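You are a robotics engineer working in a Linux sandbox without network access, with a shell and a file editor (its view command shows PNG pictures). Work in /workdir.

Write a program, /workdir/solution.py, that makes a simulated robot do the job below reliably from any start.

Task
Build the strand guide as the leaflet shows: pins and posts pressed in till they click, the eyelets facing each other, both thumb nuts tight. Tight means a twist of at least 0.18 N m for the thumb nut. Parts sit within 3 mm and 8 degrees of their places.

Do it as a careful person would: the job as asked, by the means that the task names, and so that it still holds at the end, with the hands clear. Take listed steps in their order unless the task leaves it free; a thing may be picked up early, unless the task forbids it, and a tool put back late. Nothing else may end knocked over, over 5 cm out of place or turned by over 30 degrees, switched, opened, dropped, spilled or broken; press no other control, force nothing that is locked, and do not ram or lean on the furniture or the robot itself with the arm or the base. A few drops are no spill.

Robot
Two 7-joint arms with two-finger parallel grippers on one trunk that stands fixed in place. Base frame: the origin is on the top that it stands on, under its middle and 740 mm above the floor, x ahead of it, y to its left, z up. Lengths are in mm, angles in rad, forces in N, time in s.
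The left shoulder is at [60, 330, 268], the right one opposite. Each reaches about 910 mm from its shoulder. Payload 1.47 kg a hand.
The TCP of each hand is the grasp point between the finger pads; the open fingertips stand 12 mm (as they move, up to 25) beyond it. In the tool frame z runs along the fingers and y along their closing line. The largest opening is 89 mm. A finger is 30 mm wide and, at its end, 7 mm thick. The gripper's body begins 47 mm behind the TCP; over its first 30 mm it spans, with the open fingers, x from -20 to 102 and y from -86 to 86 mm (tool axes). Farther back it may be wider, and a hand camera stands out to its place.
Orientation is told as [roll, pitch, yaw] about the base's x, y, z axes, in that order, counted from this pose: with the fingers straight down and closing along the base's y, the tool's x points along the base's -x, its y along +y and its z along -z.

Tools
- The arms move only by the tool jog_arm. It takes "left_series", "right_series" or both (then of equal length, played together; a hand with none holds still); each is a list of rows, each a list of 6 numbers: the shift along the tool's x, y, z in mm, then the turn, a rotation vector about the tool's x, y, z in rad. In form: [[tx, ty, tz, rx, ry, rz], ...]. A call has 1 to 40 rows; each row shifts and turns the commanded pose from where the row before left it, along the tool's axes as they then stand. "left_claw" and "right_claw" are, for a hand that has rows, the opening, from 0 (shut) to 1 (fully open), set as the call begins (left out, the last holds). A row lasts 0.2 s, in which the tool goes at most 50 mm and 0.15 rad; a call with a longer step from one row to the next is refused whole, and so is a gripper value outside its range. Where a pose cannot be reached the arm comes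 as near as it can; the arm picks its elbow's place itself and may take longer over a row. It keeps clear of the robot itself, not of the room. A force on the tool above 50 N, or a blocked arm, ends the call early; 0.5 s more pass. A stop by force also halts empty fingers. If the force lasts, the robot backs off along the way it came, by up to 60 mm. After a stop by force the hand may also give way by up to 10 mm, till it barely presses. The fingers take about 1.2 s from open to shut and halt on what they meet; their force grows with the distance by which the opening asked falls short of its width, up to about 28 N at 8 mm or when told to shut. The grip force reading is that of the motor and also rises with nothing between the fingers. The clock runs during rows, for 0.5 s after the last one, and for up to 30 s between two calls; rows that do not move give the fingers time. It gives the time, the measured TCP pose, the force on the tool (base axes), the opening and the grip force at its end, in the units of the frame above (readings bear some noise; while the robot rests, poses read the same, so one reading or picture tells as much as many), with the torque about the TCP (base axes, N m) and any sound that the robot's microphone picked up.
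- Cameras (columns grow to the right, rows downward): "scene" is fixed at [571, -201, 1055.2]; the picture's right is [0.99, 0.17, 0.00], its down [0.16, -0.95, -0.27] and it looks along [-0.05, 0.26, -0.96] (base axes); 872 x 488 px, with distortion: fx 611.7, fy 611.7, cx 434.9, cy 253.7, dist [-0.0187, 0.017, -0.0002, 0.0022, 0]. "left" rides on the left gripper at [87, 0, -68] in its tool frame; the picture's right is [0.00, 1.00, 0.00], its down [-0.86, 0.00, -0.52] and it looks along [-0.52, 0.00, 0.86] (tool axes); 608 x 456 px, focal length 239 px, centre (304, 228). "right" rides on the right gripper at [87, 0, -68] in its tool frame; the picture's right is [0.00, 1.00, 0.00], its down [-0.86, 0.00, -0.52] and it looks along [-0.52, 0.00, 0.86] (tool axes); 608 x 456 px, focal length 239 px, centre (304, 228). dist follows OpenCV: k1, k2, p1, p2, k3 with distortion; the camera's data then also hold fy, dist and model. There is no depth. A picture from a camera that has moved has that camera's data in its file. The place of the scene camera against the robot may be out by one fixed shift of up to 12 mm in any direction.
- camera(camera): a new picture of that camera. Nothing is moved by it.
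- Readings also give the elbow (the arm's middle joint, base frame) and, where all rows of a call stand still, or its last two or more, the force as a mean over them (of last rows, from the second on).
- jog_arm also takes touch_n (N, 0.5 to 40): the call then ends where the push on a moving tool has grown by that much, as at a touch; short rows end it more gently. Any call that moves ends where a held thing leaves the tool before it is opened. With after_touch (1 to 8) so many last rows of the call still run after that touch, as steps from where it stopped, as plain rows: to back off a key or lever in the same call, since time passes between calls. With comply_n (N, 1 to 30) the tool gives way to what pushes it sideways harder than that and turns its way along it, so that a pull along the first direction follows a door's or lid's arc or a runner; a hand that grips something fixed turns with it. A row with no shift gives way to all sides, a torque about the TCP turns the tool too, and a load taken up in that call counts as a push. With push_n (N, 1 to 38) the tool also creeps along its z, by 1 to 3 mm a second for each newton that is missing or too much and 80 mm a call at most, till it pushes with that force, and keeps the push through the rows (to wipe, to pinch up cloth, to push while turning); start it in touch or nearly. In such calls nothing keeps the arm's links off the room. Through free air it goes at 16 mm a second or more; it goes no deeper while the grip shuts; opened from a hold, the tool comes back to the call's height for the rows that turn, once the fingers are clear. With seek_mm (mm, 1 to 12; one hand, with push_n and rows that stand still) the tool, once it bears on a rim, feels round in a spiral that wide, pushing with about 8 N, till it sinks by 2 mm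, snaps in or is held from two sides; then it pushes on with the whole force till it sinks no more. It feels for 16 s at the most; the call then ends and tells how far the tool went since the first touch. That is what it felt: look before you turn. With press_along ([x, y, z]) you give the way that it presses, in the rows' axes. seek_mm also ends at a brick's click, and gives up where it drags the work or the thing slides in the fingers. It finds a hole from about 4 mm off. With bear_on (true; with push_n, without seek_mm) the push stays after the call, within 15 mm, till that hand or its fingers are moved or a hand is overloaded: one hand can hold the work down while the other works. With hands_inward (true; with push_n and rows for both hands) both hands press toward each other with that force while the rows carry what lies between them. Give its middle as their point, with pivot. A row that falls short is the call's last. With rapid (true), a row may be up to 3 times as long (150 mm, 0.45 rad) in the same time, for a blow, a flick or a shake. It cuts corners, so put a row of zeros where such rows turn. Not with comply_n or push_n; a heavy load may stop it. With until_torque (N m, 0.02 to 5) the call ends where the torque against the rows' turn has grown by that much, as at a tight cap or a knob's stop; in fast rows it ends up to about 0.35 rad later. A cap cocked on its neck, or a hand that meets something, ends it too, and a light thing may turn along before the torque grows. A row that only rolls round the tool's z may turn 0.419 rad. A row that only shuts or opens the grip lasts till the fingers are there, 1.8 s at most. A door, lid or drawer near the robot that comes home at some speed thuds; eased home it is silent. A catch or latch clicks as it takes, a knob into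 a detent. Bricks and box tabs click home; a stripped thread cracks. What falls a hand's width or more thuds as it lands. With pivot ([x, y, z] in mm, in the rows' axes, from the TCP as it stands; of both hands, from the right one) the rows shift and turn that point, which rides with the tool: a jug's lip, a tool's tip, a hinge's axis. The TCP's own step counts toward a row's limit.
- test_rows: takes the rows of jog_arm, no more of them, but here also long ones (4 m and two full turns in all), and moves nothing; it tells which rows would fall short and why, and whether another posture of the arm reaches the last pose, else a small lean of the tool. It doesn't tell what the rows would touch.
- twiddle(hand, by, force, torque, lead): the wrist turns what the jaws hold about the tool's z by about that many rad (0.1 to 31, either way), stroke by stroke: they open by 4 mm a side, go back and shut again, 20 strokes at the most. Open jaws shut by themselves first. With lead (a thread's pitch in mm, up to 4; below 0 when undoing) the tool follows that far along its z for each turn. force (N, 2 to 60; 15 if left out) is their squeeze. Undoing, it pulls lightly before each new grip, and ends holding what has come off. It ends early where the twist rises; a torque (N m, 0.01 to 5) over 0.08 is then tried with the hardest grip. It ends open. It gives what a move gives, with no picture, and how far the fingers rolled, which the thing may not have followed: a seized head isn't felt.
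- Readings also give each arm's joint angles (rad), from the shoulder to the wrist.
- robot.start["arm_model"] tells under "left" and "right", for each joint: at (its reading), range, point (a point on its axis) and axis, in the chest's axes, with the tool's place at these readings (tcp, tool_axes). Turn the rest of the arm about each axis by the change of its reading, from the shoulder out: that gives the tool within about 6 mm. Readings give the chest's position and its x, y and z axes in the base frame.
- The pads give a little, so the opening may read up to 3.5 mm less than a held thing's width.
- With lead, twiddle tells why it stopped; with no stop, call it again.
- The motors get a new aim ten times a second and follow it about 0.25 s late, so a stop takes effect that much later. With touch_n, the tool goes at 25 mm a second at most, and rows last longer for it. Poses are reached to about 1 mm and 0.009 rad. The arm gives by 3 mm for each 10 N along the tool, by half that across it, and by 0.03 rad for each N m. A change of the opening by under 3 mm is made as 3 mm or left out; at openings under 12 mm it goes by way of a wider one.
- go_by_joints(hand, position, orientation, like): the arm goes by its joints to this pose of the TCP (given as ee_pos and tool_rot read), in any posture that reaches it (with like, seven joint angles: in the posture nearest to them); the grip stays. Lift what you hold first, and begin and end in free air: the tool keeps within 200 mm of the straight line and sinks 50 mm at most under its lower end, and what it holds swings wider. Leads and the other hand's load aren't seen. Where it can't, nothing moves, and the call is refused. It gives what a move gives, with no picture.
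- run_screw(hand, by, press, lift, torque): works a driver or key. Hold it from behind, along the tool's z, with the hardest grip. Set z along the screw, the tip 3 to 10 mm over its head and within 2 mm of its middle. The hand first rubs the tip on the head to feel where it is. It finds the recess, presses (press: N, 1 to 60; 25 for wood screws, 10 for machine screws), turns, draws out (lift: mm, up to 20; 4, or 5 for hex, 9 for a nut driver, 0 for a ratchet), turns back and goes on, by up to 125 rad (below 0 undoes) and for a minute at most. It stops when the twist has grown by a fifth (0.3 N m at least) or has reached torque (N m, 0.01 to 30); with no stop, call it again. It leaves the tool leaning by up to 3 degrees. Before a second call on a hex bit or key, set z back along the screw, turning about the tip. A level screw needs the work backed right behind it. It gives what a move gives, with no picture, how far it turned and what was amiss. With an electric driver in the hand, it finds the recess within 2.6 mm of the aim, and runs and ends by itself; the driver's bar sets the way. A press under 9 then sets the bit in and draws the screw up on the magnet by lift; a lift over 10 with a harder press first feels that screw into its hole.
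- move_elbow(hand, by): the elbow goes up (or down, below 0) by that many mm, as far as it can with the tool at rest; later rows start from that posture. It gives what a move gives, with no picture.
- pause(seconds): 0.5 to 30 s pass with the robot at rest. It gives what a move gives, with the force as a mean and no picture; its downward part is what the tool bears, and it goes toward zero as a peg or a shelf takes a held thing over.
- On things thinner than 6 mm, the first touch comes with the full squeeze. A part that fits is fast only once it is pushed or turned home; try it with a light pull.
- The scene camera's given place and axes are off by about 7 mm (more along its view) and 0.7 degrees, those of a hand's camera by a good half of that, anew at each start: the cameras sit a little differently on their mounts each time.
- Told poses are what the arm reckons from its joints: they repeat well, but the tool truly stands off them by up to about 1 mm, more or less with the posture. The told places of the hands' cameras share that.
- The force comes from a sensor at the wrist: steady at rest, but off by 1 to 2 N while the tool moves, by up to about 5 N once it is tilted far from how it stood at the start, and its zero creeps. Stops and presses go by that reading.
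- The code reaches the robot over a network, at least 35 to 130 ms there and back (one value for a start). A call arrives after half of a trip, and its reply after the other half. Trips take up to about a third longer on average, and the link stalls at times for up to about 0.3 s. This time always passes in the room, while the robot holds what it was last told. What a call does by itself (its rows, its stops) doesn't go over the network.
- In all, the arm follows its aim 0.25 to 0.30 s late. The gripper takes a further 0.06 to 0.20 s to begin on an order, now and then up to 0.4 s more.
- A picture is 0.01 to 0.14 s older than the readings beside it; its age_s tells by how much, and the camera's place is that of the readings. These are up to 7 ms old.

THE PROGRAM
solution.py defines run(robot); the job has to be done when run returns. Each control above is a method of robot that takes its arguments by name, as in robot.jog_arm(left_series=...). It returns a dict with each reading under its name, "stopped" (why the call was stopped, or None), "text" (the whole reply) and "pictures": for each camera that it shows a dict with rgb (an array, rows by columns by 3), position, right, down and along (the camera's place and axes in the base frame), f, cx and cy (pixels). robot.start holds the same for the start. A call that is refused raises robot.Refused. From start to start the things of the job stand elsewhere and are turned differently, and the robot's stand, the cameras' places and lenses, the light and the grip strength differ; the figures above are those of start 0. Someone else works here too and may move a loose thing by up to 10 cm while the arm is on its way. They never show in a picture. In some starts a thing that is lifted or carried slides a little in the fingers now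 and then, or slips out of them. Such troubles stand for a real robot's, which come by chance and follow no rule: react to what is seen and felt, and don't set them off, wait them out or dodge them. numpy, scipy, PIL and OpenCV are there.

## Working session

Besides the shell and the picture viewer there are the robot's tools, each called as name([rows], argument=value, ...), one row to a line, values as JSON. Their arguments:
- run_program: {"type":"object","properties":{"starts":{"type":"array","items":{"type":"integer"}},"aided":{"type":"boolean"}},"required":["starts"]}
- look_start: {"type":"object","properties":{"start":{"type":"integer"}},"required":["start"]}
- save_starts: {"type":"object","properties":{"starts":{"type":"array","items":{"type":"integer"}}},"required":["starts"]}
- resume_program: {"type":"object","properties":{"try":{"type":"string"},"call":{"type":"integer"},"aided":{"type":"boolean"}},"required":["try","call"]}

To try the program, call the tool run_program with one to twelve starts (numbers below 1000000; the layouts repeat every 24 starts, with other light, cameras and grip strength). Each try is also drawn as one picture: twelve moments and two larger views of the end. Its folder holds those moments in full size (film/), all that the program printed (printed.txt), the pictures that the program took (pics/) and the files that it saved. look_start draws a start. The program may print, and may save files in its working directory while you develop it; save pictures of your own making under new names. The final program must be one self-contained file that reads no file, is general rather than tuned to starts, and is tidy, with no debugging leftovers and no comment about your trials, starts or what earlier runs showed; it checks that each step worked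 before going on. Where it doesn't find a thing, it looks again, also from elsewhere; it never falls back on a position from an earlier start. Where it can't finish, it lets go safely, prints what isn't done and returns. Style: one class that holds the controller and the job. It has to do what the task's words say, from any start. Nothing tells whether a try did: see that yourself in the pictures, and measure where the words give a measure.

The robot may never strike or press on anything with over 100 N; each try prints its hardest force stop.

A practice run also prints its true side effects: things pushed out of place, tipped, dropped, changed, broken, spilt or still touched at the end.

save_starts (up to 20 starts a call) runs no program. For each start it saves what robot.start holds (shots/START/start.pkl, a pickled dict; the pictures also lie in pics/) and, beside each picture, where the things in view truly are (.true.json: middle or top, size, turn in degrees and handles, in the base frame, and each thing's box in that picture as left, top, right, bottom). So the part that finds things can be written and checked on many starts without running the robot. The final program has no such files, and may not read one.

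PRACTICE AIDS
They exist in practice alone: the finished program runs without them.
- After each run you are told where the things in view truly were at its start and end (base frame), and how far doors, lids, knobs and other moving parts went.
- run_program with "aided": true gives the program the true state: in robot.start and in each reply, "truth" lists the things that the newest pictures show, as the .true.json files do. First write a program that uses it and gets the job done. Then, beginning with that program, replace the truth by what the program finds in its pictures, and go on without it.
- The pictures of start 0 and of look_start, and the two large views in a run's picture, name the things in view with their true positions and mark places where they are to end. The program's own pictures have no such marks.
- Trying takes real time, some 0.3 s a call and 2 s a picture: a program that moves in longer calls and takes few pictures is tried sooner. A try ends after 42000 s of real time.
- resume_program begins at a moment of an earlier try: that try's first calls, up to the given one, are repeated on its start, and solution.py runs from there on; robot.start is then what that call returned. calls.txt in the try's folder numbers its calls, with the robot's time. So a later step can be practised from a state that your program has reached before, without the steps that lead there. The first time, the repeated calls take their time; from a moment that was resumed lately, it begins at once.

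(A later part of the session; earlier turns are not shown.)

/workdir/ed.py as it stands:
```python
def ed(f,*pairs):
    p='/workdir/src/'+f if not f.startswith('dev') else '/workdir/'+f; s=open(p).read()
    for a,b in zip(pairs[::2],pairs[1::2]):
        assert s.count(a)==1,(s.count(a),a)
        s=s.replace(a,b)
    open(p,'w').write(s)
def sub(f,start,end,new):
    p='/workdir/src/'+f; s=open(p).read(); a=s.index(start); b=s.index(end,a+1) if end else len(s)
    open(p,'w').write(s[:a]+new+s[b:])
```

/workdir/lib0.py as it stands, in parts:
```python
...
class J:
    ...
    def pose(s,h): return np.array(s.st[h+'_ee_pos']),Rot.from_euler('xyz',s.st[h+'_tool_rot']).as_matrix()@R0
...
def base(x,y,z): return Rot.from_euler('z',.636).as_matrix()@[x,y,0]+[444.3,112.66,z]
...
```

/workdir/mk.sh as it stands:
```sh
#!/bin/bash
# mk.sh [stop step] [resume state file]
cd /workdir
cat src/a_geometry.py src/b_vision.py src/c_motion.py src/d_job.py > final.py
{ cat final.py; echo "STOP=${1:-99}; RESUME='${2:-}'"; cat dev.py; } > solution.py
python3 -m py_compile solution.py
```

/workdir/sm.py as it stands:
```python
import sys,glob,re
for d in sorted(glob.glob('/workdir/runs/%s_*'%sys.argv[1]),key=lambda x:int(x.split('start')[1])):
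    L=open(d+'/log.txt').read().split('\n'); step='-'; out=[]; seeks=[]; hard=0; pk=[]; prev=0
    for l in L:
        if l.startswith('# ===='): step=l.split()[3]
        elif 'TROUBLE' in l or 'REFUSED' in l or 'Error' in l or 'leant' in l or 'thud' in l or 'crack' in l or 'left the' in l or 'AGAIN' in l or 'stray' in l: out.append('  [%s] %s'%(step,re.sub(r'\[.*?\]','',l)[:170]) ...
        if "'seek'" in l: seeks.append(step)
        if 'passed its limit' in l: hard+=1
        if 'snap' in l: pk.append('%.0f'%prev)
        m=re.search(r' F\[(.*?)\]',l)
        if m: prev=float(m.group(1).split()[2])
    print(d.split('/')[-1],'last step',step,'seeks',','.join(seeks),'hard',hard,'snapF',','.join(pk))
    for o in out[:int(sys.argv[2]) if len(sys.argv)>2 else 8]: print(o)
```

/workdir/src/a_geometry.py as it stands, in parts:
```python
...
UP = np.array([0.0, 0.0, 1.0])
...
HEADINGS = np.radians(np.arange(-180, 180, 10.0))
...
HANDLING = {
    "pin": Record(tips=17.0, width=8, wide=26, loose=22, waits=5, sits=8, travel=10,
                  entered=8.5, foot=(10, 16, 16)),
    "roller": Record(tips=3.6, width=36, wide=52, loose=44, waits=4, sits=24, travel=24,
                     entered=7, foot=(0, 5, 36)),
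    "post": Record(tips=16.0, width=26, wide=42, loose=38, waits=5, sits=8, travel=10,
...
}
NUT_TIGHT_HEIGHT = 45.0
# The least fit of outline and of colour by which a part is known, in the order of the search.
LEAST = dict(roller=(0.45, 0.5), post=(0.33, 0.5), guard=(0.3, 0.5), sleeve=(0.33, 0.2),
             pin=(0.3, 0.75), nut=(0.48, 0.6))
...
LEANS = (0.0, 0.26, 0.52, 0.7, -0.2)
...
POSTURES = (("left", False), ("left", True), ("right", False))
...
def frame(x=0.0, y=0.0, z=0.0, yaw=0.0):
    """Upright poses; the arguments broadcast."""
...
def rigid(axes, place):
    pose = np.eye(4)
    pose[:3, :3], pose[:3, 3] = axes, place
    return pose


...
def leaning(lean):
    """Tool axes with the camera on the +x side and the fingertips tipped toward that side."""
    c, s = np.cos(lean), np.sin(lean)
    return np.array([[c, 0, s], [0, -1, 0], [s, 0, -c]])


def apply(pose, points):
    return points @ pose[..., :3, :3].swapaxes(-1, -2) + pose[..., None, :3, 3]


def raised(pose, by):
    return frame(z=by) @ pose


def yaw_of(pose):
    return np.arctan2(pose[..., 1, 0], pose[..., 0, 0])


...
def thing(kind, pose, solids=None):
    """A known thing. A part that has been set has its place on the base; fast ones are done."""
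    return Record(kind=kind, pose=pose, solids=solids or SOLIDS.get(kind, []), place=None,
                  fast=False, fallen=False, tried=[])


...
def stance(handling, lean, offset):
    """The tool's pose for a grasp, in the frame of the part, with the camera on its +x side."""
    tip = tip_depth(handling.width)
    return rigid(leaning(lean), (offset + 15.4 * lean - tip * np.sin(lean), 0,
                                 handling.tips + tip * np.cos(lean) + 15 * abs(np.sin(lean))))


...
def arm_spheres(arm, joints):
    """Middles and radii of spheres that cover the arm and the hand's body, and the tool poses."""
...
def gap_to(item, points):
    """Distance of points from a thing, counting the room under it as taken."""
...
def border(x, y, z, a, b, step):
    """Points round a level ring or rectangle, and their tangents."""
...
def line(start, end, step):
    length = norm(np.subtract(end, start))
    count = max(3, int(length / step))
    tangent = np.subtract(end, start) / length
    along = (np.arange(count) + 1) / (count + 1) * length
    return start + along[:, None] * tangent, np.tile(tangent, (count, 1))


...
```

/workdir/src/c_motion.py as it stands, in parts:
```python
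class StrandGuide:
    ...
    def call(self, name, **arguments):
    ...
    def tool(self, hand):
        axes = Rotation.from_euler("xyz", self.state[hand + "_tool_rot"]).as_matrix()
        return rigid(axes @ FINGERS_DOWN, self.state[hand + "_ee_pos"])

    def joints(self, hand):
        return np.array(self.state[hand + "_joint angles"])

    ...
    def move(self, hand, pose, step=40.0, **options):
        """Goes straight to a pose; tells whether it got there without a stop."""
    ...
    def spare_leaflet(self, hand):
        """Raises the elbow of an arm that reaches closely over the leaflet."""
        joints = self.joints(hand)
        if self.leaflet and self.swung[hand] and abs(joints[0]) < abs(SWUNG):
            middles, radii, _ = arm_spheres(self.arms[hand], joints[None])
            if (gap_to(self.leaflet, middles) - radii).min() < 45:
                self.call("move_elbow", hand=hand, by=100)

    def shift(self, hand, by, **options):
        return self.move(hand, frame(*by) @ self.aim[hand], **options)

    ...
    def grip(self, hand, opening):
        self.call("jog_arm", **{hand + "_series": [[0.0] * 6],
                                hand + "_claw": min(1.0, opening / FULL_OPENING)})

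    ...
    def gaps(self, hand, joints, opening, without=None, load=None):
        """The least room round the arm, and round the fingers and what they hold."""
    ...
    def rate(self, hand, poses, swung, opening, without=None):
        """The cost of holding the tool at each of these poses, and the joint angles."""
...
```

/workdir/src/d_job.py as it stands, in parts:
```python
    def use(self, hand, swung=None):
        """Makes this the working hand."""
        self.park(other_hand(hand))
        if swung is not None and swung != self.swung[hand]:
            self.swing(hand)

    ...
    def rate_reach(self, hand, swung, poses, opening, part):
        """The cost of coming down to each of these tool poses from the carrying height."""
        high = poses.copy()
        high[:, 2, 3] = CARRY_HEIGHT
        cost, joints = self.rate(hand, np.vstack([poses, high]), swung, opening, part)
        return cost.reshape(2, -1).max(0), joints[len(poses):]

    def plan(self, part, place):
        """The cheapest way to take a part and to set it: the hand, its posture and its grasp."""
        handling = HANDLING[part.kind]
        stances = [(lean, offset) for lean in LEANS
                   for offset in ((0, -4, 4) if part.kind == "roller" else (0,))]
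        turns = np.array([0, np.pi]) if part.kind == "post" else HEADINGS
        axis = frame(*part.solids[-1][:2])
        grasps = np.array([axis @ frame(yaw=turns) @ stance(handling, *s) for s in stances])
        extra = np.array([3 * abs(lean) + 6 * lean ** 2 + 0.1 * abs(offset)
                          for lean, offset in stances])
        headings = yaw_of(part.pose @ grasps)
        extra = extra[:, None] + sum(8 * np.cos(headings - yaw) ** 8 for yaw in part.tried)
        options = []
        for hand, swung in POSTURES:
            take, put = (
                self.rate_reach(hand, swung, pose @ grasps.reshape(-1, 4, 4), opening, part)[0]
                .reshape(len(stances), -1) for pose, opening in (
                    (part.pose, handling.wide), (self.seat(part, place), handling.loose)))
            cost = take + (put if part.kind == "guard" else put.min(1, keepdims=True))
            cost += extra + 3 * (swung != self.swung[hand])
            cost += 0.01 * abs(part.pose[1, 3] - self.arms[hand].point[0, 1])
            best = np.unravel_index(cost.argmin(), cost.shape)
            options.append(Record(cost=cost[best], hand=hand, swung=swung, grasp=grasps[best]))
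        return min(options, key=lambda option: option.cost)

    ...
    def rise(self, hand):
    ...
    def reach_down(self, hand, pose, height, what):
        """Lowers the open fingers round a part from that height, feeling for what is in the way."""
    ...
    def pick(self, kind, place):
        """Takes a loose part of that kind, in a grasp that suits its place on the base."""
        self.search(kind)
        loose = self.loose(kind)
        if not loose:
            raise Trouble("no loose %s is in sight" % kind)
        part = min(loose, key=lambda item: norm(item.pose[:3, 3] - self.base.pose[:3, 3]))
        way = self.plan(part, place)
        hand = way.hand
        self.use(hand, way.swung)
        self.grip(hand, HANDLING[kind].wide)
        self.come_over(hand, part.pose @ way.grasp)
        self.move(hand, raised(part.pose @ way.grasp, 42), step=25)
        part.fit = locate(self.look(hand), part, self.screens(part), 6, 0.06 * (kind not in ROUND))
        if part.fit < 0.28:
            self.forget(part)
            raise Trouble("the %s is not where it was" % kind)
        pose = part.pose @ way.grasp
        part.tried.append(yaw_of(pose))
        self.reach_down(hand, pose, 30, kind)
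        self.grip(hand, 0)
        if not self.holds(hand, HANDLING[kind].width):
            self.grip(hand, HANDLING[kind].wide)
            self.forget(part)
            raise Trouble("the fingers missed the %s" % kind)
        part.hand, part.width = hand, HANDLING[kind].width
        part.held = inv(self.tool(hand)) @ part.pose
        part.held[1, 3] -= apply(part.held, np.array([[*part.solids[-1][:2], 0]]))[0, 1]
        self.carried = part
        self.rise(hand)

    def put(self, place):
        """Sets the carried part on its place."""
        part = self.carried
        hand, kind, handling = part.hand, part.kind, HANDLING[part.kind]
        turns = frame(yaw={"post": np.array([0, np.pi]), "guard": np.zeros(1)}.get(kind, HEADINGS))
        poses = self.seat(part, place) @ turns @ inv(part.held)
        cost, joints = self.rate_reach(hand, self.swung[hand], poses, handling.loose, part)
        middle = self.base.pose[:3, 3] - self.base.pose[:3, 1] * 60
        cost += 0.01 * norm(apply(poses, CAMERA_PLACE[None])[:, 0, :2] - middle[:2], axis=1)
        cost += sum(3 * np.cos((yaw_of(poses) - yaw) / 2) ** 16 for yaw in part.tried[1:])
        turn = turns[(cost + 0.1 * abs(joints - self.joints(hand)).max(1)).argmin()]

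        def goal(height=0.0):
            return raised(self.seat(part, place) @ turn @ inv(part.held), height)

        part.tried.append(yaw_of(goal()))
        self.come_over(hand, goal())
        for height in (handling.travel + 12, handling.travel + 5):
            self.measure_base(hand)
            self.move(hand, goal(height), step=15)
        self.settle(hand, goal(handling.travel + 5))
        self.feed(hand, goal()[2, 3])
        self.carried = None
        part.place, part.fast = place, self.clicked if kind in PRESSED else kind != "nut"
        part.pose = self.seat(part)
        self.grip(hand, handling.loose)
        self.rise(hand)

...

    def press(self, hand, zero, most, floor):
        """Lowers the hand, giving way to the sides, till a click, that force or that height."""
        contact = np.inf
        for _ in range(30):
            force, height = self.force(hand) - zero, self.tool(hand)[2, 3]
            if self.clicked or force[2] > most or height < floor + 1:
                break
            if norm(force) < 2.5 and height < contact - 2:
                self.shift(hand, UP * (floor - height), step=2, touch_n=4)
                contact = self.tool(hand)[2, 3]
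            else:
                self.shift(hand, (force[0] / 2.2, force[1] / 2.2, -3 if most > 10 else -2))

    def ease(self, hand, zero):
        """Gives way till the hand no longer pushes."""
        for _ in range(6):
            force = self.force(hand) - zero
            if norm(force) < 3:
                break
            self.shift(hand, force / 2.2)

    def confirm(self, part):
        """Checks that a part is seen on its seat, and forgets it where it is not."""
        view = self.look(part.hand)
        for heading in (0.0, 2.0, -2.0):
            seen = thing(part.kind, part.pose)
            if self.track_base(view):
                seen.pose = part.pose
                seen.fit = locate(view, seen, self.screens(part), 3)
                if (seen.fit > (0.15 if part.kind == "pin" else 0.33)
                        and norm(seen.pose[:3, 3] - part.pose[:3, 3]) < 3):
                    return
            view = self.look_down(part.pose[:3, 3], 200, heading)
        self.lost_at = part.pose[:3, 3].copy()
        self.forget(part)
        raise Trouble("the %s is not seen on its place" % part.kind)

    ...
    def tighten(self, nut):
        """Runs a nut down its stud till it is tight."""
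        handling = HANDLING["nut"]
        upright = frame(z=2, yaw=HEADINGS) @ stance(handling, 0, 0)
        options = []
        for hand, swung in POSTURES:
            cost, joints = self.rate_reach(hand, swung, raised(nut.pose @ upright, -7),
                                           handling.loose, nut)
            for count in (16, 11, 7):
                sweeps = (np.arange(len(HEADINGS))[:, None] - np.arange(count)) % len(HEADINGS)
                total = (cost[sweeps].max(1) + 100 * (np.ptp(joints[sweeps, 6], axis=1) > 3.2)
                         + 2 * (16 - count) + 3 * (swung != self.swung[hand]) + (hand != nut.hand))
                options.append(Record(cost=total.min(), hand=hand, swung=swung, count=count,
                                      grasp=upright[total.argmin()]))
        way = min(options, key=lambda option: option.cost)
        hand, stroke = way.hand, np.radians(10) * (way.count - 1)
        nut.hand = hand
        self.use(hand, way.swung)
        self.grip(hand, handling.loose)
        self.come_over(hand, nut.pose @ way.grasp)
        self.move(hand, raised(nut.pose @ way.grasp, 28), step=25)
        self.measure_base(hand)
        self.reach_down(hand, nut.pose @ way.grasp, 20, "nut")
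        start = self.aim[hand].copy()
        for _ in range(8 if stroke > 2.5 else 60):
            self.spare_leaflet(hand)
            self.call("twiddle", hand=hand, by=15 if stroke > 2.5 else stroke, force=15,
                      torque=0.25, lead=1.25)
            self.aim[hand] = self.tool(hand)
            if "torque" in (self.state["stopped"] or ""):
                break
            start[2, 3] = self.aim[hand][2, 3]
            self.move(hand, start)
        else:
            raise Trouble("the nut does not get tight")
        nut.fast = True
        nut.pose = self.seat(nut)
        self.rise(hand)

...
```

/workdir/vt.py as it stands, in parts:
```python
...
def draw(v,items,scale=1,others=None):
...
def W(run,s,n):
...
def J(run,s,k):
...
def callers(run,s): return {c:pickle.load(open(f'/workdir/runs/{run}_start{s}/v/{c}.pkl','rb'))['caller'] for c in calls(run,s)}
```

View /workdir/runs/027_start9/film.png

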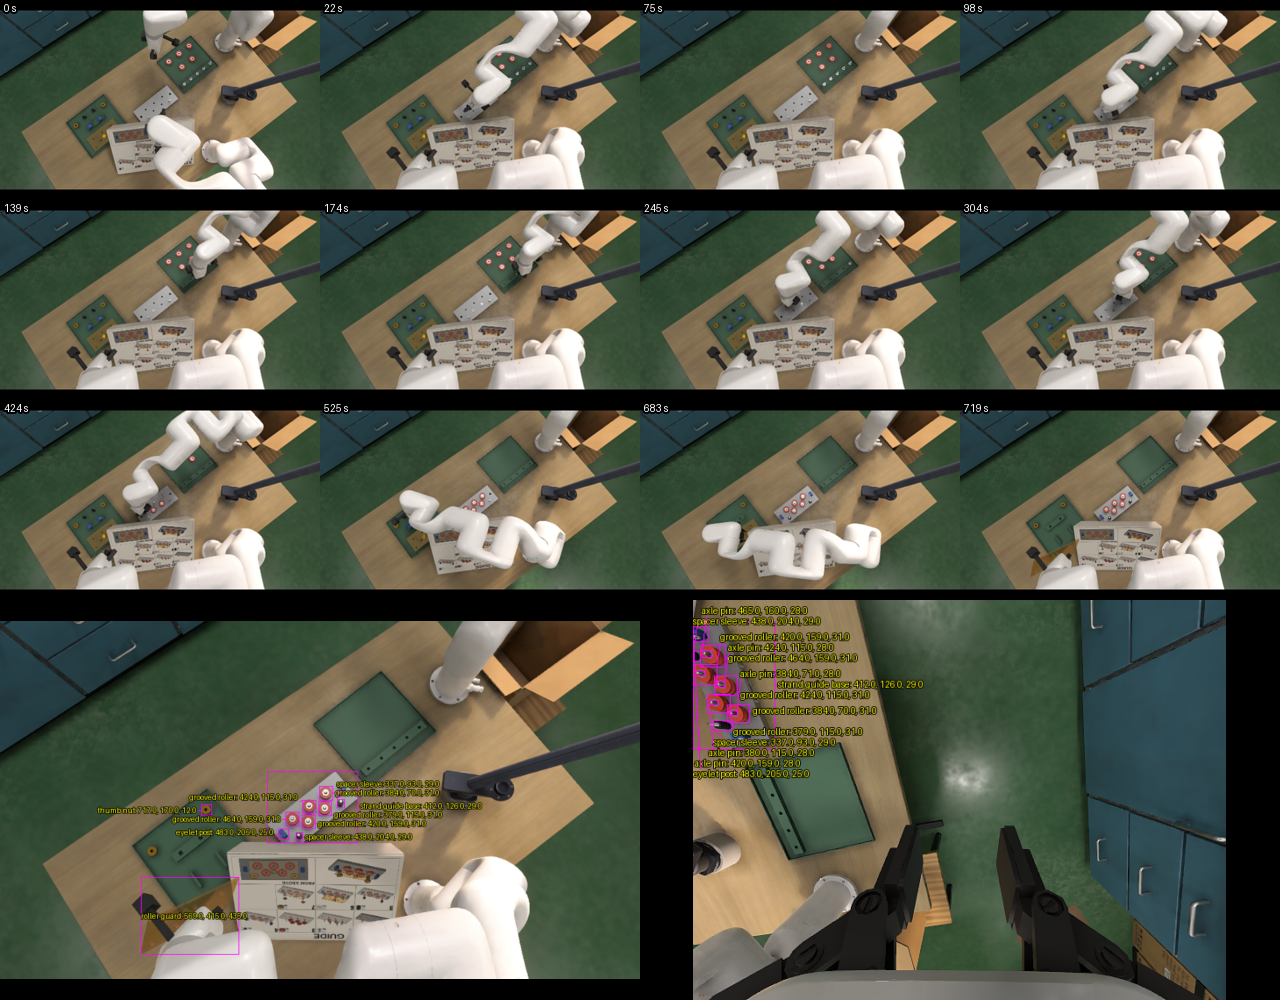

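```bash
cd /workdir; grep -n "leant" runs/027_start9/log.txt | cut -c1-250; python3 - <<'EOF'
from vt import *
j=J('027',9,14)
for q in ([0.34, 0.17, 0.04, 2.06, 0.1, 1.1, 0.44],[0.36, 0.08, 0.05, 2.12, 0.06, 1.08, 0.49],[-0.03, 0.83, 0.0, 1.29, 0.01, 1.22, 0.06]):
    m,r,T=arm_spheres(j.arms['left'],np.array([q])); g=(gap_to(j.leaflet,m)-r)[0]
    print(g.round()); print(apply(inv(j.leaflet.pose),m[0]).round()[11:19].tolist())
print(callers('027',9).items().__iter__().__next__(), [k for k,v in callers('027',9).items()][:14])
ims=[]
for n in list(callers('027',9))[:4]:
    v=W('027',9,n); ims.append(draw(v,[j.leaflet]))
cv2.imwrite('tmp/m.png',np.vstack([np.hstack(ims[:2]),np.hstack(ims[2:])])[...,::-1])
EOF
```

```text
614:496 690s go_by l  [468.2 148.9 141.7] F[ 2.8 -0.7 -0.6] w20.0 [0.34, 0.17, 0.04, 2.06, 0.1, 1.1, 0.44] stopped (left hand): the arm was blocked (hand on something outside) the left wrist leant on something, up to 32 N
619:500 695s go_by l  [457.6 144.1 161. ] F[ 2.6 -2.4 -0.8] w20.0 [0.36, 0.08, 0.05, 2.12, 0.06, 1.08, 0.49] stopped (left hand): the arm was blocked (hand on something outside) the left wrist leant on something, up to 48 N
624:504 699s go_by l  [452.5 136.2 183.8] F[ 3.7 -2.4  2.2] w20.0 [0.38, -0.03, 0.07, 2.2, 0.02, 1.01, 0.54] stopped (left hand): the arm was blocked (hand on something outside) the left wrist leant on something, up to 82 N | hardest press of base, t
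629:508 703s go_by l  [452.4 136.1 183.9] F[ 1.2 -0.9 -0.4] w20.0 [0.38, -0.02, 0.07, 2.18, 0.02, 1.03, 0.54] stopped (left hand): the arm was blocked the left wrist leant on something, up to 14 N | hardest press of base, trunk or arm so far: 46 N
634:512 708s go_by l  [448.6 130.4 202.7] F[ 2.4 -1.9  1.2] w20.0 [0.39, -0.1, 0.09, 2.23, -0.01, 0.98, 0.56] stopped (left hand): the arm was blocked (hand on something outside) the left wrist leant on something, up to 53 N | hardest press of base, 
639:516 712s go_by l  [442.6 126.3 217. ] F[ 1.7 -1.7  1. ] w20.0 [0.4, -0.16, 0.11, 2.27, -0.06, 0.96, 0.64] stopped (left hand): the arm was blocked (hand on something outside) the left wrist leant on something, up to 46 N | hardest press of base, 
[144. 187. 206. 240. 280. 325. 313. 324. 337. 298. 259. 198. 230. 266. 155. 123. 102.  84. 125.  67. 154.  38. 107. 105.]
[[-37.0, -51.0, 436.0], [-74.0, -21.0, 473.0], [-111.0, 9.0, 510.0], [-0.0, -80.0, 399.0], [20.0, -100.0, 345.0], [41.0, -120.0, 290.0], [31.0, -119.0, 246.0], [19.0, -147.0, 210.0]]
[146. 195. 212. 250. 292. 338. 328. 338. 350. 311. 272. 212. 244. 279. 170. 138. 114.  92. 127.  71. 156.  45. 110. 108.]
[[-61.0, -45.0, 452.0], [-98.0, -14.0, 488.0], [-135.0, 18.0, 523.0], [-25.0, -77.0, 417.0], [-2.0, -98.0, 364.0], [20.0, -119.0, 311.0], [14.0, -117.0, 266.0], [3.0, -145.0, 229.0]]
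[122. 115. 164. 180. 204. 232. 198. 220. 244. 210. 173. 107. 141. 175.  60.  28.  30.  26.  36.  48.  38.  54.  93. 120.]
[[186.0, 41.0, 346.0], [137.0, 55.0, 377.0], [87.0, 68.0, 408.0], [235.0, 28.0, 314.0], [262.0, 21.0, 259.0], [289.0, 13.0, 204.0], [280.0, 15.0, 160.0], [267.0, -13.0, 124.0]]
(7, 'survey') [7, 12, 15, 18, 21, 24, 29, 32, 35, 38, 43, 48, 53, 61]
```

View /workdir/tmp/m.png

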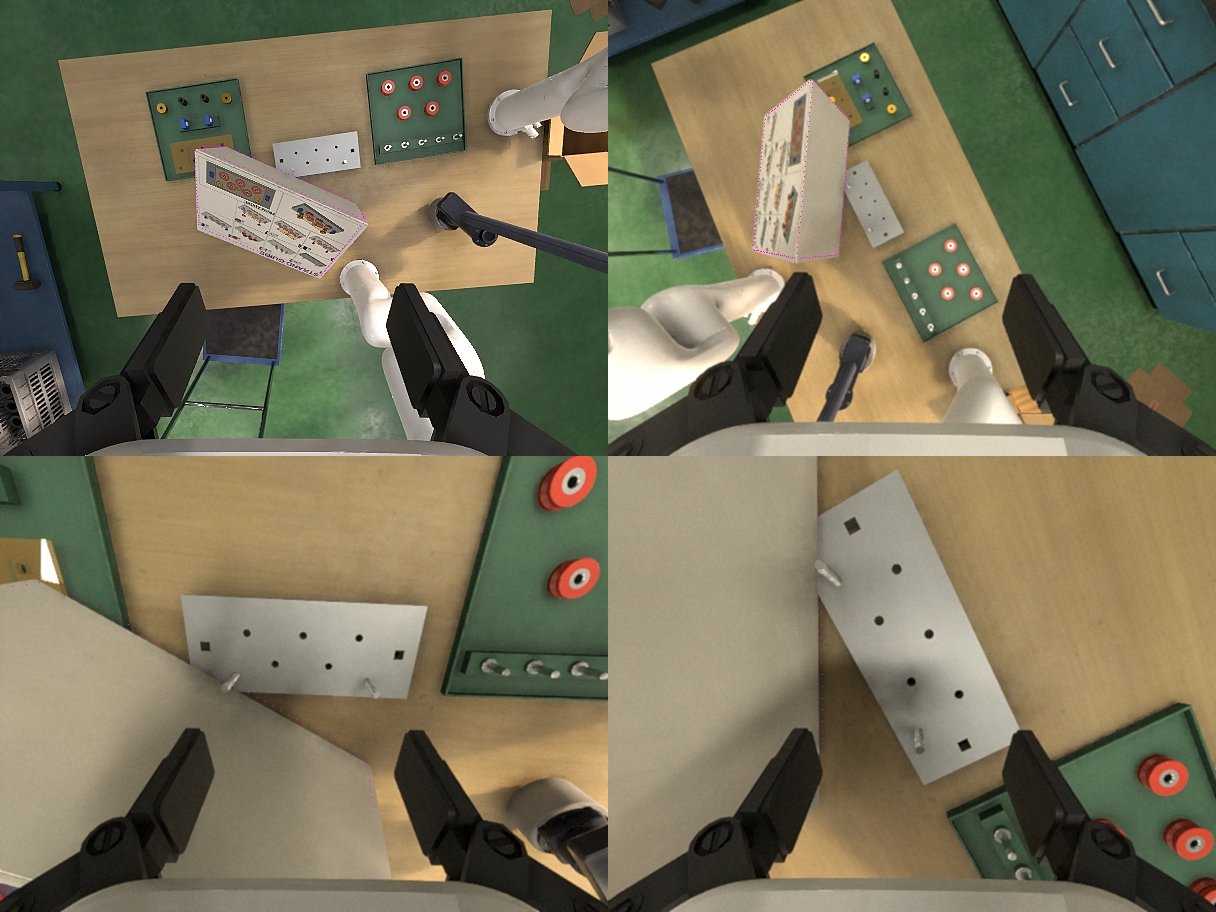

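```bash
cd /workdir; grep -n "go_by_joints\|pause" runs/027_start9/calls.txt | sed -n '/ 49[3-8]/p' | head; sed -n '494,499p' runs/027_start9/calls.txt | cut -c1-200; cat > solution.py <<'EOF'
import cv2, numpy as np
def run(robot):
    print(robot.start['text'][-400:])
    for c in ('scene','left'):
        p=robot.camera(camera=c)['pictures'][c]; cv2.imwrite(c+'_now.png',np.asarray(p['rgb'],np.uint8)[...,::-1])
EOF
```

```text
350:350 497.5 s go_by_joints
351:351 498.6 s pause
494 687.0 s jog_arm
495 688.6 s jog_arm
496 690.5 s go_by_joints
497 691.6 s pause
498 692.6 s jog_arm
499 693.7 s jog_arm
```

resume_program(try="027_start9", call=496, aided=true)

```text
start 9: the program ran to its end; ended at 691 s after 2 calls; force stops 0; side effects: sg guard is still touched; sg leaflet is still touched; picture: runs/028_start9/film.png
truly, at the start (base frame, mm): strand guide base middle [416.0, 125.0, 29.0], turned 48.0 degrees; grooved roller middle [276.0, -268.0, 11.0], turned 48.0 degrees; grooved roller middle [329.0, -208.0, 11.0], turned 48.0 degrees; grooved roller middle [382.0, -148.0, 11.0], turned 48.0 degrees; grooved roller middle [246.0, -189.0, 11.0], turned 48.0 degrees; grooved roller middle [299.0, -129.0, 11.0], turned 48.0 degrees; spacer sleeve middle [767.0, 209.0, 15.0], turned 48.0 degrees; spacer sleeve middle [810.0, 257.0, 15.0], turned 48.0 degrees; roller guard middle [675.0, 336.0, 33.0], turned 48.0 degrees; axle pin middle [139.0, -174.0, 25.0], turned 48.0 degrees; axle pin middle [172.0, -136.0, 25.0], turned 48.0 degrees; axle pin middle [205.0, -99.0, 25.0], turned 48.0 degrees; axle pin middle [239.0, -61.0, 25.0], turned 48.0 degrees; axle pin middle [272.0, -24.0, 25.0], turned 48.0 degrees; eyelet post middle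 [717.0, 251.0, 22.0], turned 48.0 degrees; thumb nut middle [717.0, 169.0, 12.0], turned 48.0 degrees
truly, at the end (base frame, mm): strand guide base middle [412.0, 126.0, 29.0], turned 48.0 degrees; grooved roller middle [384.0, 70.0, 31.0], turned -5.0 degrees; grooved roller middle [464.0, 159.0, 31.0], turned 76.0 degrees; grooved roller middle [420.0, 159.0, 31.0], turned -144.0 degrees; grooved roller middle [424.0, 115.0, 31.0], turned -174.0 degrees; grooved roller middle [379.0, 115.0, 31.0], turned -174.0 degrees; spacer sleeve middle [438.0, 204.0, 29.0], turned -164.0 degrees; spacer sleeve middle [337.0, 93.0, 29.0], turned 126.0 degrees; roller guard middle [475.0, 142.0, 118.0], turned 49.0 degrees; axle pin middle [384.0, 71.0, 28.0], turned 5.0 degrees; axle pin middle [424.0, 115.0, 28.0], turned -44.0 degrees; axle pin middle [465.0, 160.0, 28.0], turned 103.0 degrees; axle pin middle [380.0, 115.0, 28.0], turned 174.0 degrees; axle pin middle [420.0, 159.0, 28.0], turned -74.0 degrees; eyelet post middle [483.0, 205.0, 25.0], turned 50.0 degrees; thumb nut middle [717.0, 170.0, 12.0], turned 48.0 degrees
 0.0
right_joint angles: [-0.494, 0.007, 0.185, 1.463, 0.237, 1.489, -0.909]
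right_elbow: [112.1, -347.3, 561.1]
the left wrist leant on something, up to 32 N
chest position: [0.1, -0.1, 268.0]
chest axes: [[1.0, 0.0001, -0.0001], [-0.0001, 1.0, 0.0], [0.0001, 0.0, 1.0]]
stops so far: 1
stopped (left hand): the arm was blocked (hand on something outside); the commanded pose is now the measured one
```

```bash
cd /workdir; ./mk.sh; ls runs/028_start9; python3 - <<'EOF'
import cv2,numpy as np
a=cv2.imread('/workdir/runs/028_start9/scene_now.png'); b=cv2.imread('/workdir/runs/028_start9/left_now.png')
b=cv2.resize(b,(int(608*488/456),488))
cv2.imwrite('/workdir/tmp/m.png',np.hstack([a,b]))
EOF
```

```text
calls.txt
film
film.png
left_now.png
pics
printed.txt
scene_now.png
solution.py
```

View /workdir/tmp/m.png

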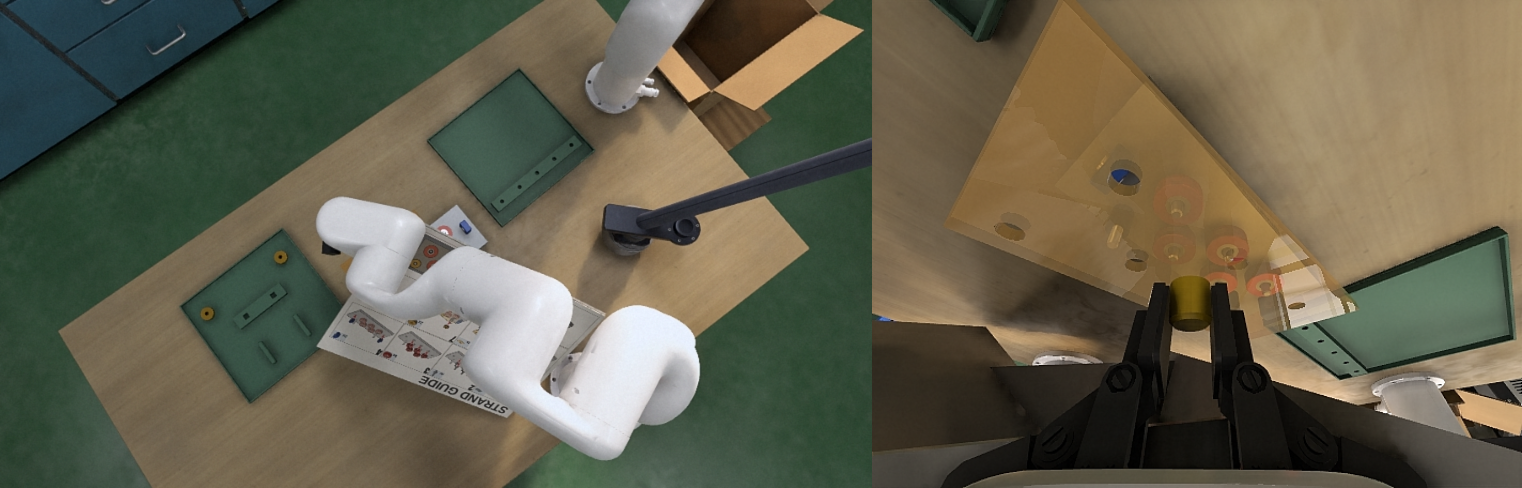

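```bash
cd /workdir; python3 - <<'EOF'
from vt import *
for run,s in (('027',9),('027',14),('027',4),('027',3),('024',0),('024',6),('024',8),('024',10),('026',13),('026',16),('026',17),('026',20)):
    j=J(run,s,0); L=j.leaflet
    g=[p for p in j.parts if p.kind=='guard'][0]
    P=lambda pose:apply(pose,border(0,2,0,92,44,5)[0])
    nut=thing('nut',j.base.pose@frame(75,32,52.4)); up=frame(z=-5,yaw=HEADINGS)@stance(HANDLING['nut'],0,0)
    o=[]
    for h,sw in POSTURES:
        c,q=j.rate(h,nut.pose@up,sw,38,nut); o.append(int((c<8).sum()))
    print(s,L.kind,'guard gap %.0f'%gap_to(L,P(g.pose)).min(),'seated guard gap %.0f'%gap_to(L,P(j.base.pose@frame(z=40))).min(),'stud gaps',gap_to(L,apply(j.base.pose,np.array([(75,32,50),(75,32,140),(75,32,200),(-75,32,140)]))).round(),'ok headings',o,'trays',[gap_to(t,apply(j.base.pose,border(0,0,0,125,52,5)[0])).min().round() for t in j.trays])
j=J('027',4,7); j.state['right_joint angles']=[-0.494, 0.007, 0.185, 1.463, 0.237, 1.489, -0.909]
for x,y,lean,z in((180.4,-202.2,.26,130),(81.8,-172.4,.7,130),(119,-140,.52,130)):
    T=frame(x,y,z,np.pi)@rigid(leaning(lean),0); c,q=j.rate('left',T[None],False,52)
    m,r,_=arm_spheres(j.arms['left'],q); o,so,_=arm_spheres(j.arms['right'],j.joints('right')[None])
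    ap=norm(m[0][:,None]-o[0],axis=-1)-so-r[:,None]; print(c,q.round(2),j.gaps('left',q,52),np.unravel_index(ap.argmin(),ap.shape),ap.min())
EOF
grep -h -B3 REFUSED runs/027_start11/log.txt runs/024_start12/log.txt | cut -c1-170; sed -n '343,344p' runs/027_start4/log.txt | cut -c1-100; grep -h "go_by r" runs/027_start4/log.txt | tail -3 | cut -c1-170
```

```text
9 lying leaflet guard gap -20 seated guard gap 6 stud gaps [ 26.  41.  52. 118.] ok headings [3, 3, 3] trays [np.float64(78.0), np.float64(55.0)]
14 lying leaflet guard gap 74 seated guard gap 10 stud gaps [42. 58. 68. 42.] ok headings [7, 7, 7] trays [np.float64(87.0), np.float64(28.0)]
4 leaflet guard gap 133 seated guard gap 50 stud gaps [ 68. 113. 143. 128.] ok headings [34, 34, 34] trays [np.float64(42.0), np.float64(80.0)]
3 leaflet guard gap 153 seated guard gap 80 stud gaps [139. 182. 212. 144.] ok headings [34, 34, 34] trays [np.float64(29.0), np.float64(55.0)]
0 leaflet guard gap 185 seated guard gap 87 stud gaps [148. 190. 220. 152.] ok headings [34, 34, 34] trays [np.float64(54.0), np.float64(53.0)]
6 leaflet guard gap 132 seated guard gap 46 stud gaps [ 65. 110. 140. 125.] ok headings [34, 34, 34] trays [np.float64(45.0), np.float64(52.0)]
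8 leaflet guard gap 92 seated guard gap 69 stud gaps [122. 166. 196. 133.] ok headings [34, 34, 34] trays [np.float64(38.0), np.float64(52.0)]
10 leaflet guard gap 93 seated guard gap 67 stud gaps [ 94. 139. 169. 129.] ok headings [34, 34, 34] trays [np.float64(61.0), np.float64(29.0)]
243 370s jog_a l {'touch': 8} [ 151.5 -164.4   51.5] F[-0.5  0.7 -0.3] w26.0 [1.17, 0.5, 0.04, 1.92, 0.56, 1.0, -2.31]  
244 372s jog_a l {'claw': 0.0} [ 151.5 -164.3   51.4] F[-0.5  0.7 -0.3] w8.0   
245 373s jog_a l  [ 151.4 -164.4  130.8] F[-0.6  0.3 -0.6] w8.0   
246 go_by_joints REFUSED it found no way there; nothing moved
--
176 275s jog_a l {'touch': 8} [ 149.5 -152.5   51.1] F[0.2 0.4 0.2] w25.6 [1.16, 0.47, 0.04, 1.98, 0.57, 0.98, -2.33]  
177 276s jog_a l {'claw': 0.0} [ 149.5 -152.5   51.1] F[0.3 0.2 0.2] w7.9   
178 278s jog_a l  [ 149.5 -152.8  130.2] F[ 0.2  0.4 -0.4] w7.9   
179 go_by_joints REFUSED it found no way there; nothing moved
291 401s pause l  [346.5 156.  129.5] F[ 0.2 -0.1 -0.1] w35.5   
292 camera left
57 104s go_by r  [354.  152.2 129.8] F[-0.1  0.1 -0.5] w8.0 [0.97, 0.37, -0.01, 1.88, 0.26, 0.83, 1.78]  
78 126s go_by r  [352.3 153.9 130.3] F[ 0.  -0.3 -0.4] w0.0 [1.0, 0.42, 0.03, 1.78, -0.01, 0.95, 0.97]  
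101 153s go_by r  [ 559.5 -430.2  450.6] F[ 0.4  0.  -0.5] w0.0 [-0.5, 0.01, 0.2, 1.46, 0.23, 1.49, -0.9]  Traceback (most recent call last):
  File "<stdin>", line 3, in <module>
  File "/workdir/vt.py", line 20, in J
    n,k,d=pickle.load(open(f'/workdir/runs/{run}_start{s}/state{k}.pkl','rb')); j=StrandGuide.__new__(StrandGuide); j.__dict__.update(d)
                      ~~~~^^^^^^^^^^^^^^^^^^^^^^^^^^^^^^^^^^^^^^^^^^^^^^^^^^^
FileNotFoundError: [Errno 2] No such file or directory: '/workdir/runs/026_start13/state0.pkl'
```

```bash
cd /workdir; python3 - <<'EOF'
from vt import *
j=J('027',4,7); j.state['right_joint angles']=[-0.494, 0.007, 0.185, 1.463, 0.237, 1.489, -0.909]
for x,y,lean,z in((180.4,-202.2,.26,130),(81.8,-172.4,.7,130),(119,-140,.52,130)):
    T=frame(x,y,z,np.pi)@rigid(leaning(lean),0); c,q=j.rate('left',T[None],False,52)
    m,r,_=arm_spheres(j.arms['left'],q); o,so,_=arm_spheres(j.arms['right'],j.joints('right')[None])
    ap=norm(m[0][:,None]-o[0],axis=-1)-so-r[:,None]; k=np.unravel_index(ap.argmin(),ap.shape); print(c,q.round(2),j.gaps('left',q,52),k,ap.min(),m[0][k[0]],o[0][k[1]])
print(j.arms['right'].point[:2],j.arms['left'].point[:2])
part=[p for p in j.parts if p.kind=='roller' and abs(p.pose[0,3]-180)<3][0]
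for h,sw in POSTURES:
  for lean in LEANS:
    g=frame(yaw=HEADINGS)@stance(HANDLING['roller'],lean,0); c,q=j.rate_reach(h,sw,part.pose@g,52,part); print(h,sw,lean,c.min().round(1),np.degrees(HEADINGS[c.argmin()]),q[c.argmin()].round(2))
EOF
```

```text
[0.] [[ 1.26  0.41 -0.    1.79  0.29  1.04 -2.04]] (array([34.64]), array([87.79])) (np.int64(14), np.int64(8)) 117.27861934780364 [ 210.53 -134.43  377.34] [ 137.76 -265.97  560.93]
[0.18] [[ 1.26  0.39 -0.    1.91  0.72  1.2  -2.27]] (array([31.67]), array([84.03])) (np.int64(21), np.int64(0)) 121.21864683535887 [ 125.61 -232.4   182.01] [  26.81 -391.63  268.1 ]
[0.] [[ 1.24  0.26 -0.    2.04  0.56  1.1  -2.23]] (array([35.7]), array([84.37])) (np.int64(16), np.int64(2)) 153.21631051665204 [ 193.46 -139.96  259.98] [  60.56 -330.28  356.02]
[[  60. -330.    0.]
 [  60. -330.    0.]] [[ 60. 330.   0.]
 [ 60. 330.   0.]]
left False 0.0 10.8 140.0 [ 1.35  0.35 -0.    1.87 -0.    0.91 -2.49]
left False 0.26 0.0 -180.0 [ 1.25  0.41 -0.    1.78  0.29  1.05 -2.04]
left False 0.52 0.0 -180.0 [ 1.16  0.51 -0.    1.66  0.5   1.24 -2.22]
left False 0.7 0.0 -180.0 [ 1.09  0.6  -0.    1.57  0.62  1.38 -2.3 ]
left False -0.2 0.3 -10.0 [ 1.28  0.42 -0.    1.77  0.21  1.06  0.99]
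left True 0.0 1000.0 -180.0 [ 2.97 -0.53 -1.6   2.24 -0.67  0.82 -1.37]
left True 0.26 1000.0 -180.0 [ 2.97 -1.1  -1.53  2.11 -0.96  1.09 -1.25]
left True 0.52 1000.0 -180.0 [ 2.97 -1.4  -1.51  2.01 -0.97  1.21 -1.27]
left True 0.7 74.2 -110.0 [ 2.97 -1.1  -1.75  2.27 -1.41  0.45  0.15]
left True -0.2 1000.0 -180.0 [ 2.97  0.23 -1.57  2.3   0.05  0.65 -1.77]
right False 0.0 154.2 110.0 [ 0.82 -1.15  0.    3.11  0.    1.18 -1.1 ]
right False 0.26 4.1 -170.0 [ 0.66 -0.79  0.    2.95  0.13  1.21 -2.72]
right False 0.52 0.8 170.0 [ 0.43 -0.56  0.    2.84  0.3   1.31 -2.68]
right False 0.7 1.0 150.0 [ 0.2  -0.49  0.    2.85  0.45  1.36 -2.65]
right False -0.2 104.4 50.0 [ 0.83 -0.82  0.    2.96 -0.01  1.2  -0.04]
```

```bash
cd /workdir; python3 - <<'EOF'
from ed import *
ed('d_job.py',
'''        extra = extra[:, None] + sum(8 * np.cos(headings - yaw) ** 8 for yaw in part.tried)
''','''        extra = extra[:, None] + sum(8 * np.cos(headings - yaw) ** 8 for _, yaw in part.tried)
''',
'''            cost += extra + 3 * (swung != self.swung[hand])
''','''            cost += extra + 3 * (swung != self.swung[hand])
            cost += 3 * sum(name == hand for name, _ in part.tried)
''',
'''        hand = way.hand
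        self.use(hand, way.swung)
        self.grip(hand, HANDLING[kind].wide)
''','''        hand = way.hand
        part.tried.append((hand, yaw_of(part.pose @ way.grasp)))
        self.use(hand, way.swung)
        self.grip(hand, HANDLING[kind].wide)
''',
'''        pose = part.pose @ way.grasp
        part.tried.append(yaw_of(pose))
        self.reach_down(hand, pose, 30, kind)
''','''        self.reach_down(hand, part.pose @ way.grasp, 30, kind)
''',
'''        self.carried = part
        self.rise(hand)
''','''        part.tried, self.carried = [], part
        self.draw_out(hand)
        self.rise(hand)

    def draw_out(self, hand):
        """Draws the gripped part out from under the leaflet, where that overhangs it."""
        if not self.leaflet:
            return
        x, y, _, top, a, b = self.carried.solids[0]
        rim = apply(self.carried.pose, border(x, y, top, a, b, 5)[0])
        ways = np.c_[np.cos(HEADINGS), np.sin(HEADINGS), 0 * HEADINGS]
        for length in range(0, 101, 10):
            room = gap_to(self.leaflet, rim + length * ways[:, None]).min(1)
            if room.max() > 15:
                break
        if length:
            self.shift(hand, 2.5 * UP)
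            self.shift(hand, length * ways[room.argmax()], step=5)
''',
'''for yaw in part.tried[1:])''','''for _, yaw in part.tried)''',
'''part.tried.append(yaw_of(goal()))''','''part.tried.append((hand, yaw_of(goal())))''',
'''            for count in (16, 11, 7):
''','''            for count, toil in ((16, 0), (11, 10), (7, 13), (4, 19), (3, 26)):
''',
'''+ 2 * (16 - count) + 3''','''+ toil + 3''',
'''        start = self.aim[hand].copy()
        for _ in range(8 if stroke > 2.5 else 60):
            self.spare_leaflet(hand)
            self.call("twiddle", hand=hand, by=15 if stroke > 2.5 else stroke, force=15,
                      torque=0.25, lead=1.25)
''','''        start, by = self.aim[hand], 15.0 if stroke > 2.5 else stroke
        for turned in np.arange(by, 100, by):
            self.spare_leaflet(hand)
            self.call("twiddle", hand=hand, by=by, force=15, torque=0.25, lead=PITCH)
''',
'''            start[2, 3] = self.aim[hand][2, 3]
            self.move(hand, start)
''','''            self.move(hand, raised(start, -min(4.5, turned * PITCH / 2 / np.pi)))
''')
sub('d_job.py','    def press(','    def confirm(','''    def press(self, hand, zero, most, floor):
        """Lowers the hand till a click, that force or that height.

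        A hand that holds a part gives way to the sides; an empty one keeps its line.
        """
        contact, line_ = np.inf, self.tool(hand)[:2, 3]
        for _ in range(30):
            force, place = self.force(hand) - zero, self.tool(hand)[:3, 3]
            if self.clicked or force[2] > most or place[2] < floor + 1:
                break
            if norm(force) < 2.5 and place[2] < contact - 2:
                self.shift(hand, UP * (floor - place[2]), step=2, touch_n=4)
                contact = self.tool(hand)[2, 3]
            else:
                aside = force[:2] / 2.2 if self.carried else line_ - place[:2]
                self.shift(hand, (*aside, -3 if self.carried and most > 10 else -2))

    def ease(self, hand, zero):
        """Gives way till the hand no longer pushes."""
        self.move(hand, rigid(self.aim[hand][:3, :3], self.tool(hand)[:3, 3]))
        for _ in range(6):
            force = self.force(hand) - zero
            if norm(force) < 3:
                break
            self.shift(hand, force / 3)

''')
ed('a_geometry.py','NUT_TIGHT_HEIGHT = 45.0\n','NUT_TIGHT_HEIGHT = 45.0\nPITCH = 1.25\n')
EOF
./mk.sh 99 /workdir/runs/027_start9/state14.pkl; grep "==== step 14" runs/027_start9/log.txt; grep -c REFUSED runs/027_start9/log.txt
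```

```text
# ==== step 14 guard (0, 0) after call 483
0
```

resume_program(try="027_start9", call=483, aided=true)

```text
start 9: the program ran to its end; ended at 1521 s after 253 calls; force stops 0; side effects: none; picture: runs/029_start9/film.png
truly, at the start (base frame, mm): strand guide base middle [416.0, 125.0, 29.0], turned 48.0 degrees; grooved roller middle [276.0, -268.0, 11.0], turned 48.0 degrees; grooved roller middle [329.0, -208.0, 11.0], turned 48.0 degrees; grooved roller middle [382.0, -148.0, 11.0], turned 48.0 degrees; grooved roller middle [246.0, -189.0, 11.0], turned 48.0 degrees; grooved roller middle [299.0, -129.0, 11.0], turned 48.0 degrees; spacer sleeve middle [767.0, 209.0, 15.0], turned 48.0 degrees; spacer sleeve middle [810.0, 257.0, 15.0], turned 48.0 degrees; roller guard middle [675.0, 336.0, 33.0], turned 48.0 degrees; axle pin middle [139.0, -174.0, 25.0], turned 48.0 degrees; axle pin middle [172.0, -136.0, 25.0], turned 48.0 degrees; axle pin middle [205.0, -99.0, 25.0], turned 48.0 degrees; axle pin middle [239.0, -61.0, 25.0], turned 48.0 degrees; axle pin middle [272.0, -24.0, 25.0], turned 48.0 degrees; eyelet post middle [717.0, 251.0, 22.0], turned 48.0 degrees; thumb nut middle [717.0, 169.0, 12.0], turned 48.0 degrees
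truly, at the end (base frame, mm): strand guide base middle [411.0, 127.0, 29.0], turned 48.0 degrees; grooved roller middle [383.0, 71.0, 31.0], turned -4.0 degrees; grooved roller middle [463.0, 160.0, 31.0], turned 77.0 degrees; grooved roller middle [419.0, 160.0, 31.0], turned -144.0 degrees; grooved roller middle [423.0, 115.0, 31.0], turned -174.0 degrees; grooved roller middle [379.0, 115.0, 31.0], turned -174.0 degrees; spacer sleeve middle [437.0, 204.0, 29.0], turned -164.0 degrees; spacer sleeve middle [336.0, 93.0, 29.0], turned 127.0 degrees; roller guard middle [410.0, 128.0, 52.0], turned 47.0 degrees; axle pin middle [383.0, 71.0, 28.0], turned 5.0 degrees; axle pin middle [423.0, 116.0, 28.0], turned -44.0 degrees; axle pin middle [463.0, 160.0, 28.0], turned 103.0 degrees; axle pin middle [379.0, 115.0, 28.0], turned 174.0 degrees; axle pin middle [419.0, 160.0, 28.0], turned -74.0 degrees; eyelet post middle [482.0, 205.0, 25.0], turned 50.0 degrees; thumb nut middle [438.0, 204.0, 53.0], turned 105.0 degrees
t=1521 calls=736
```

```bash
cd /workdir; python3 sm.py 029; grep "twidd" runs/029_start9/log.txt | sed -n '1,3p;88,200p' | cut -c1-190 | awk 'NR<4 || NR%3==0 || /torque/'; grep "confirm\|plan" runs/029_start9/log.txt
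```

```text
029_start9 last step 16 seeks  hard 0 snapF 
546 756s twidd l {'by': np.float64(0.52)} [438.3 204.7  81.3] F[-0.9  0.   0.3] w40.7   fingers rolled: 0.524 | strokes: 1
548 763s twidd l {'by': np.float64(0.52)} [438.5 204.2  81.7] F[-1.  0.  0.] w40.7   fingers rolled: 0.524 | strokes: 1
550 771s twidd l {'by': np.float64(0.52)} [438.4 204.4  81.6] F[-1.  -0.1  0.1] w40.5   fingers rolled: 0.524 | strokes: 1
# plan guard(675.8 335.4 20.0 48.2° f0.61) left False cost 4.8 lean -0.20 head 8
# confirm guard(411.1 126.3 40.0 48.1° f0.66) true-est [ 1.4 -0.7 -0.5] tilt 2 yaw 47.0 
# plan nut(717.4 170.8 4.0 0.0° f0.72) left False cost 7.5 lean -0.20 head -140
# confirm nut(437.3 204.0 45.0 48.4° f0.62) true-est [ 0.7 -0.   0. ] tilt 0 yaw 106.0 
# plan nut(843.7 311.8 4.0 0.0° f0.68) left False cost 6.0 lean 0.52 head 40
# confirm nut(336.7 92.9 45.0 48.3° f0.56) true-est [101.3 111.1   0. ] tilt 0 yaw 105.0 
```

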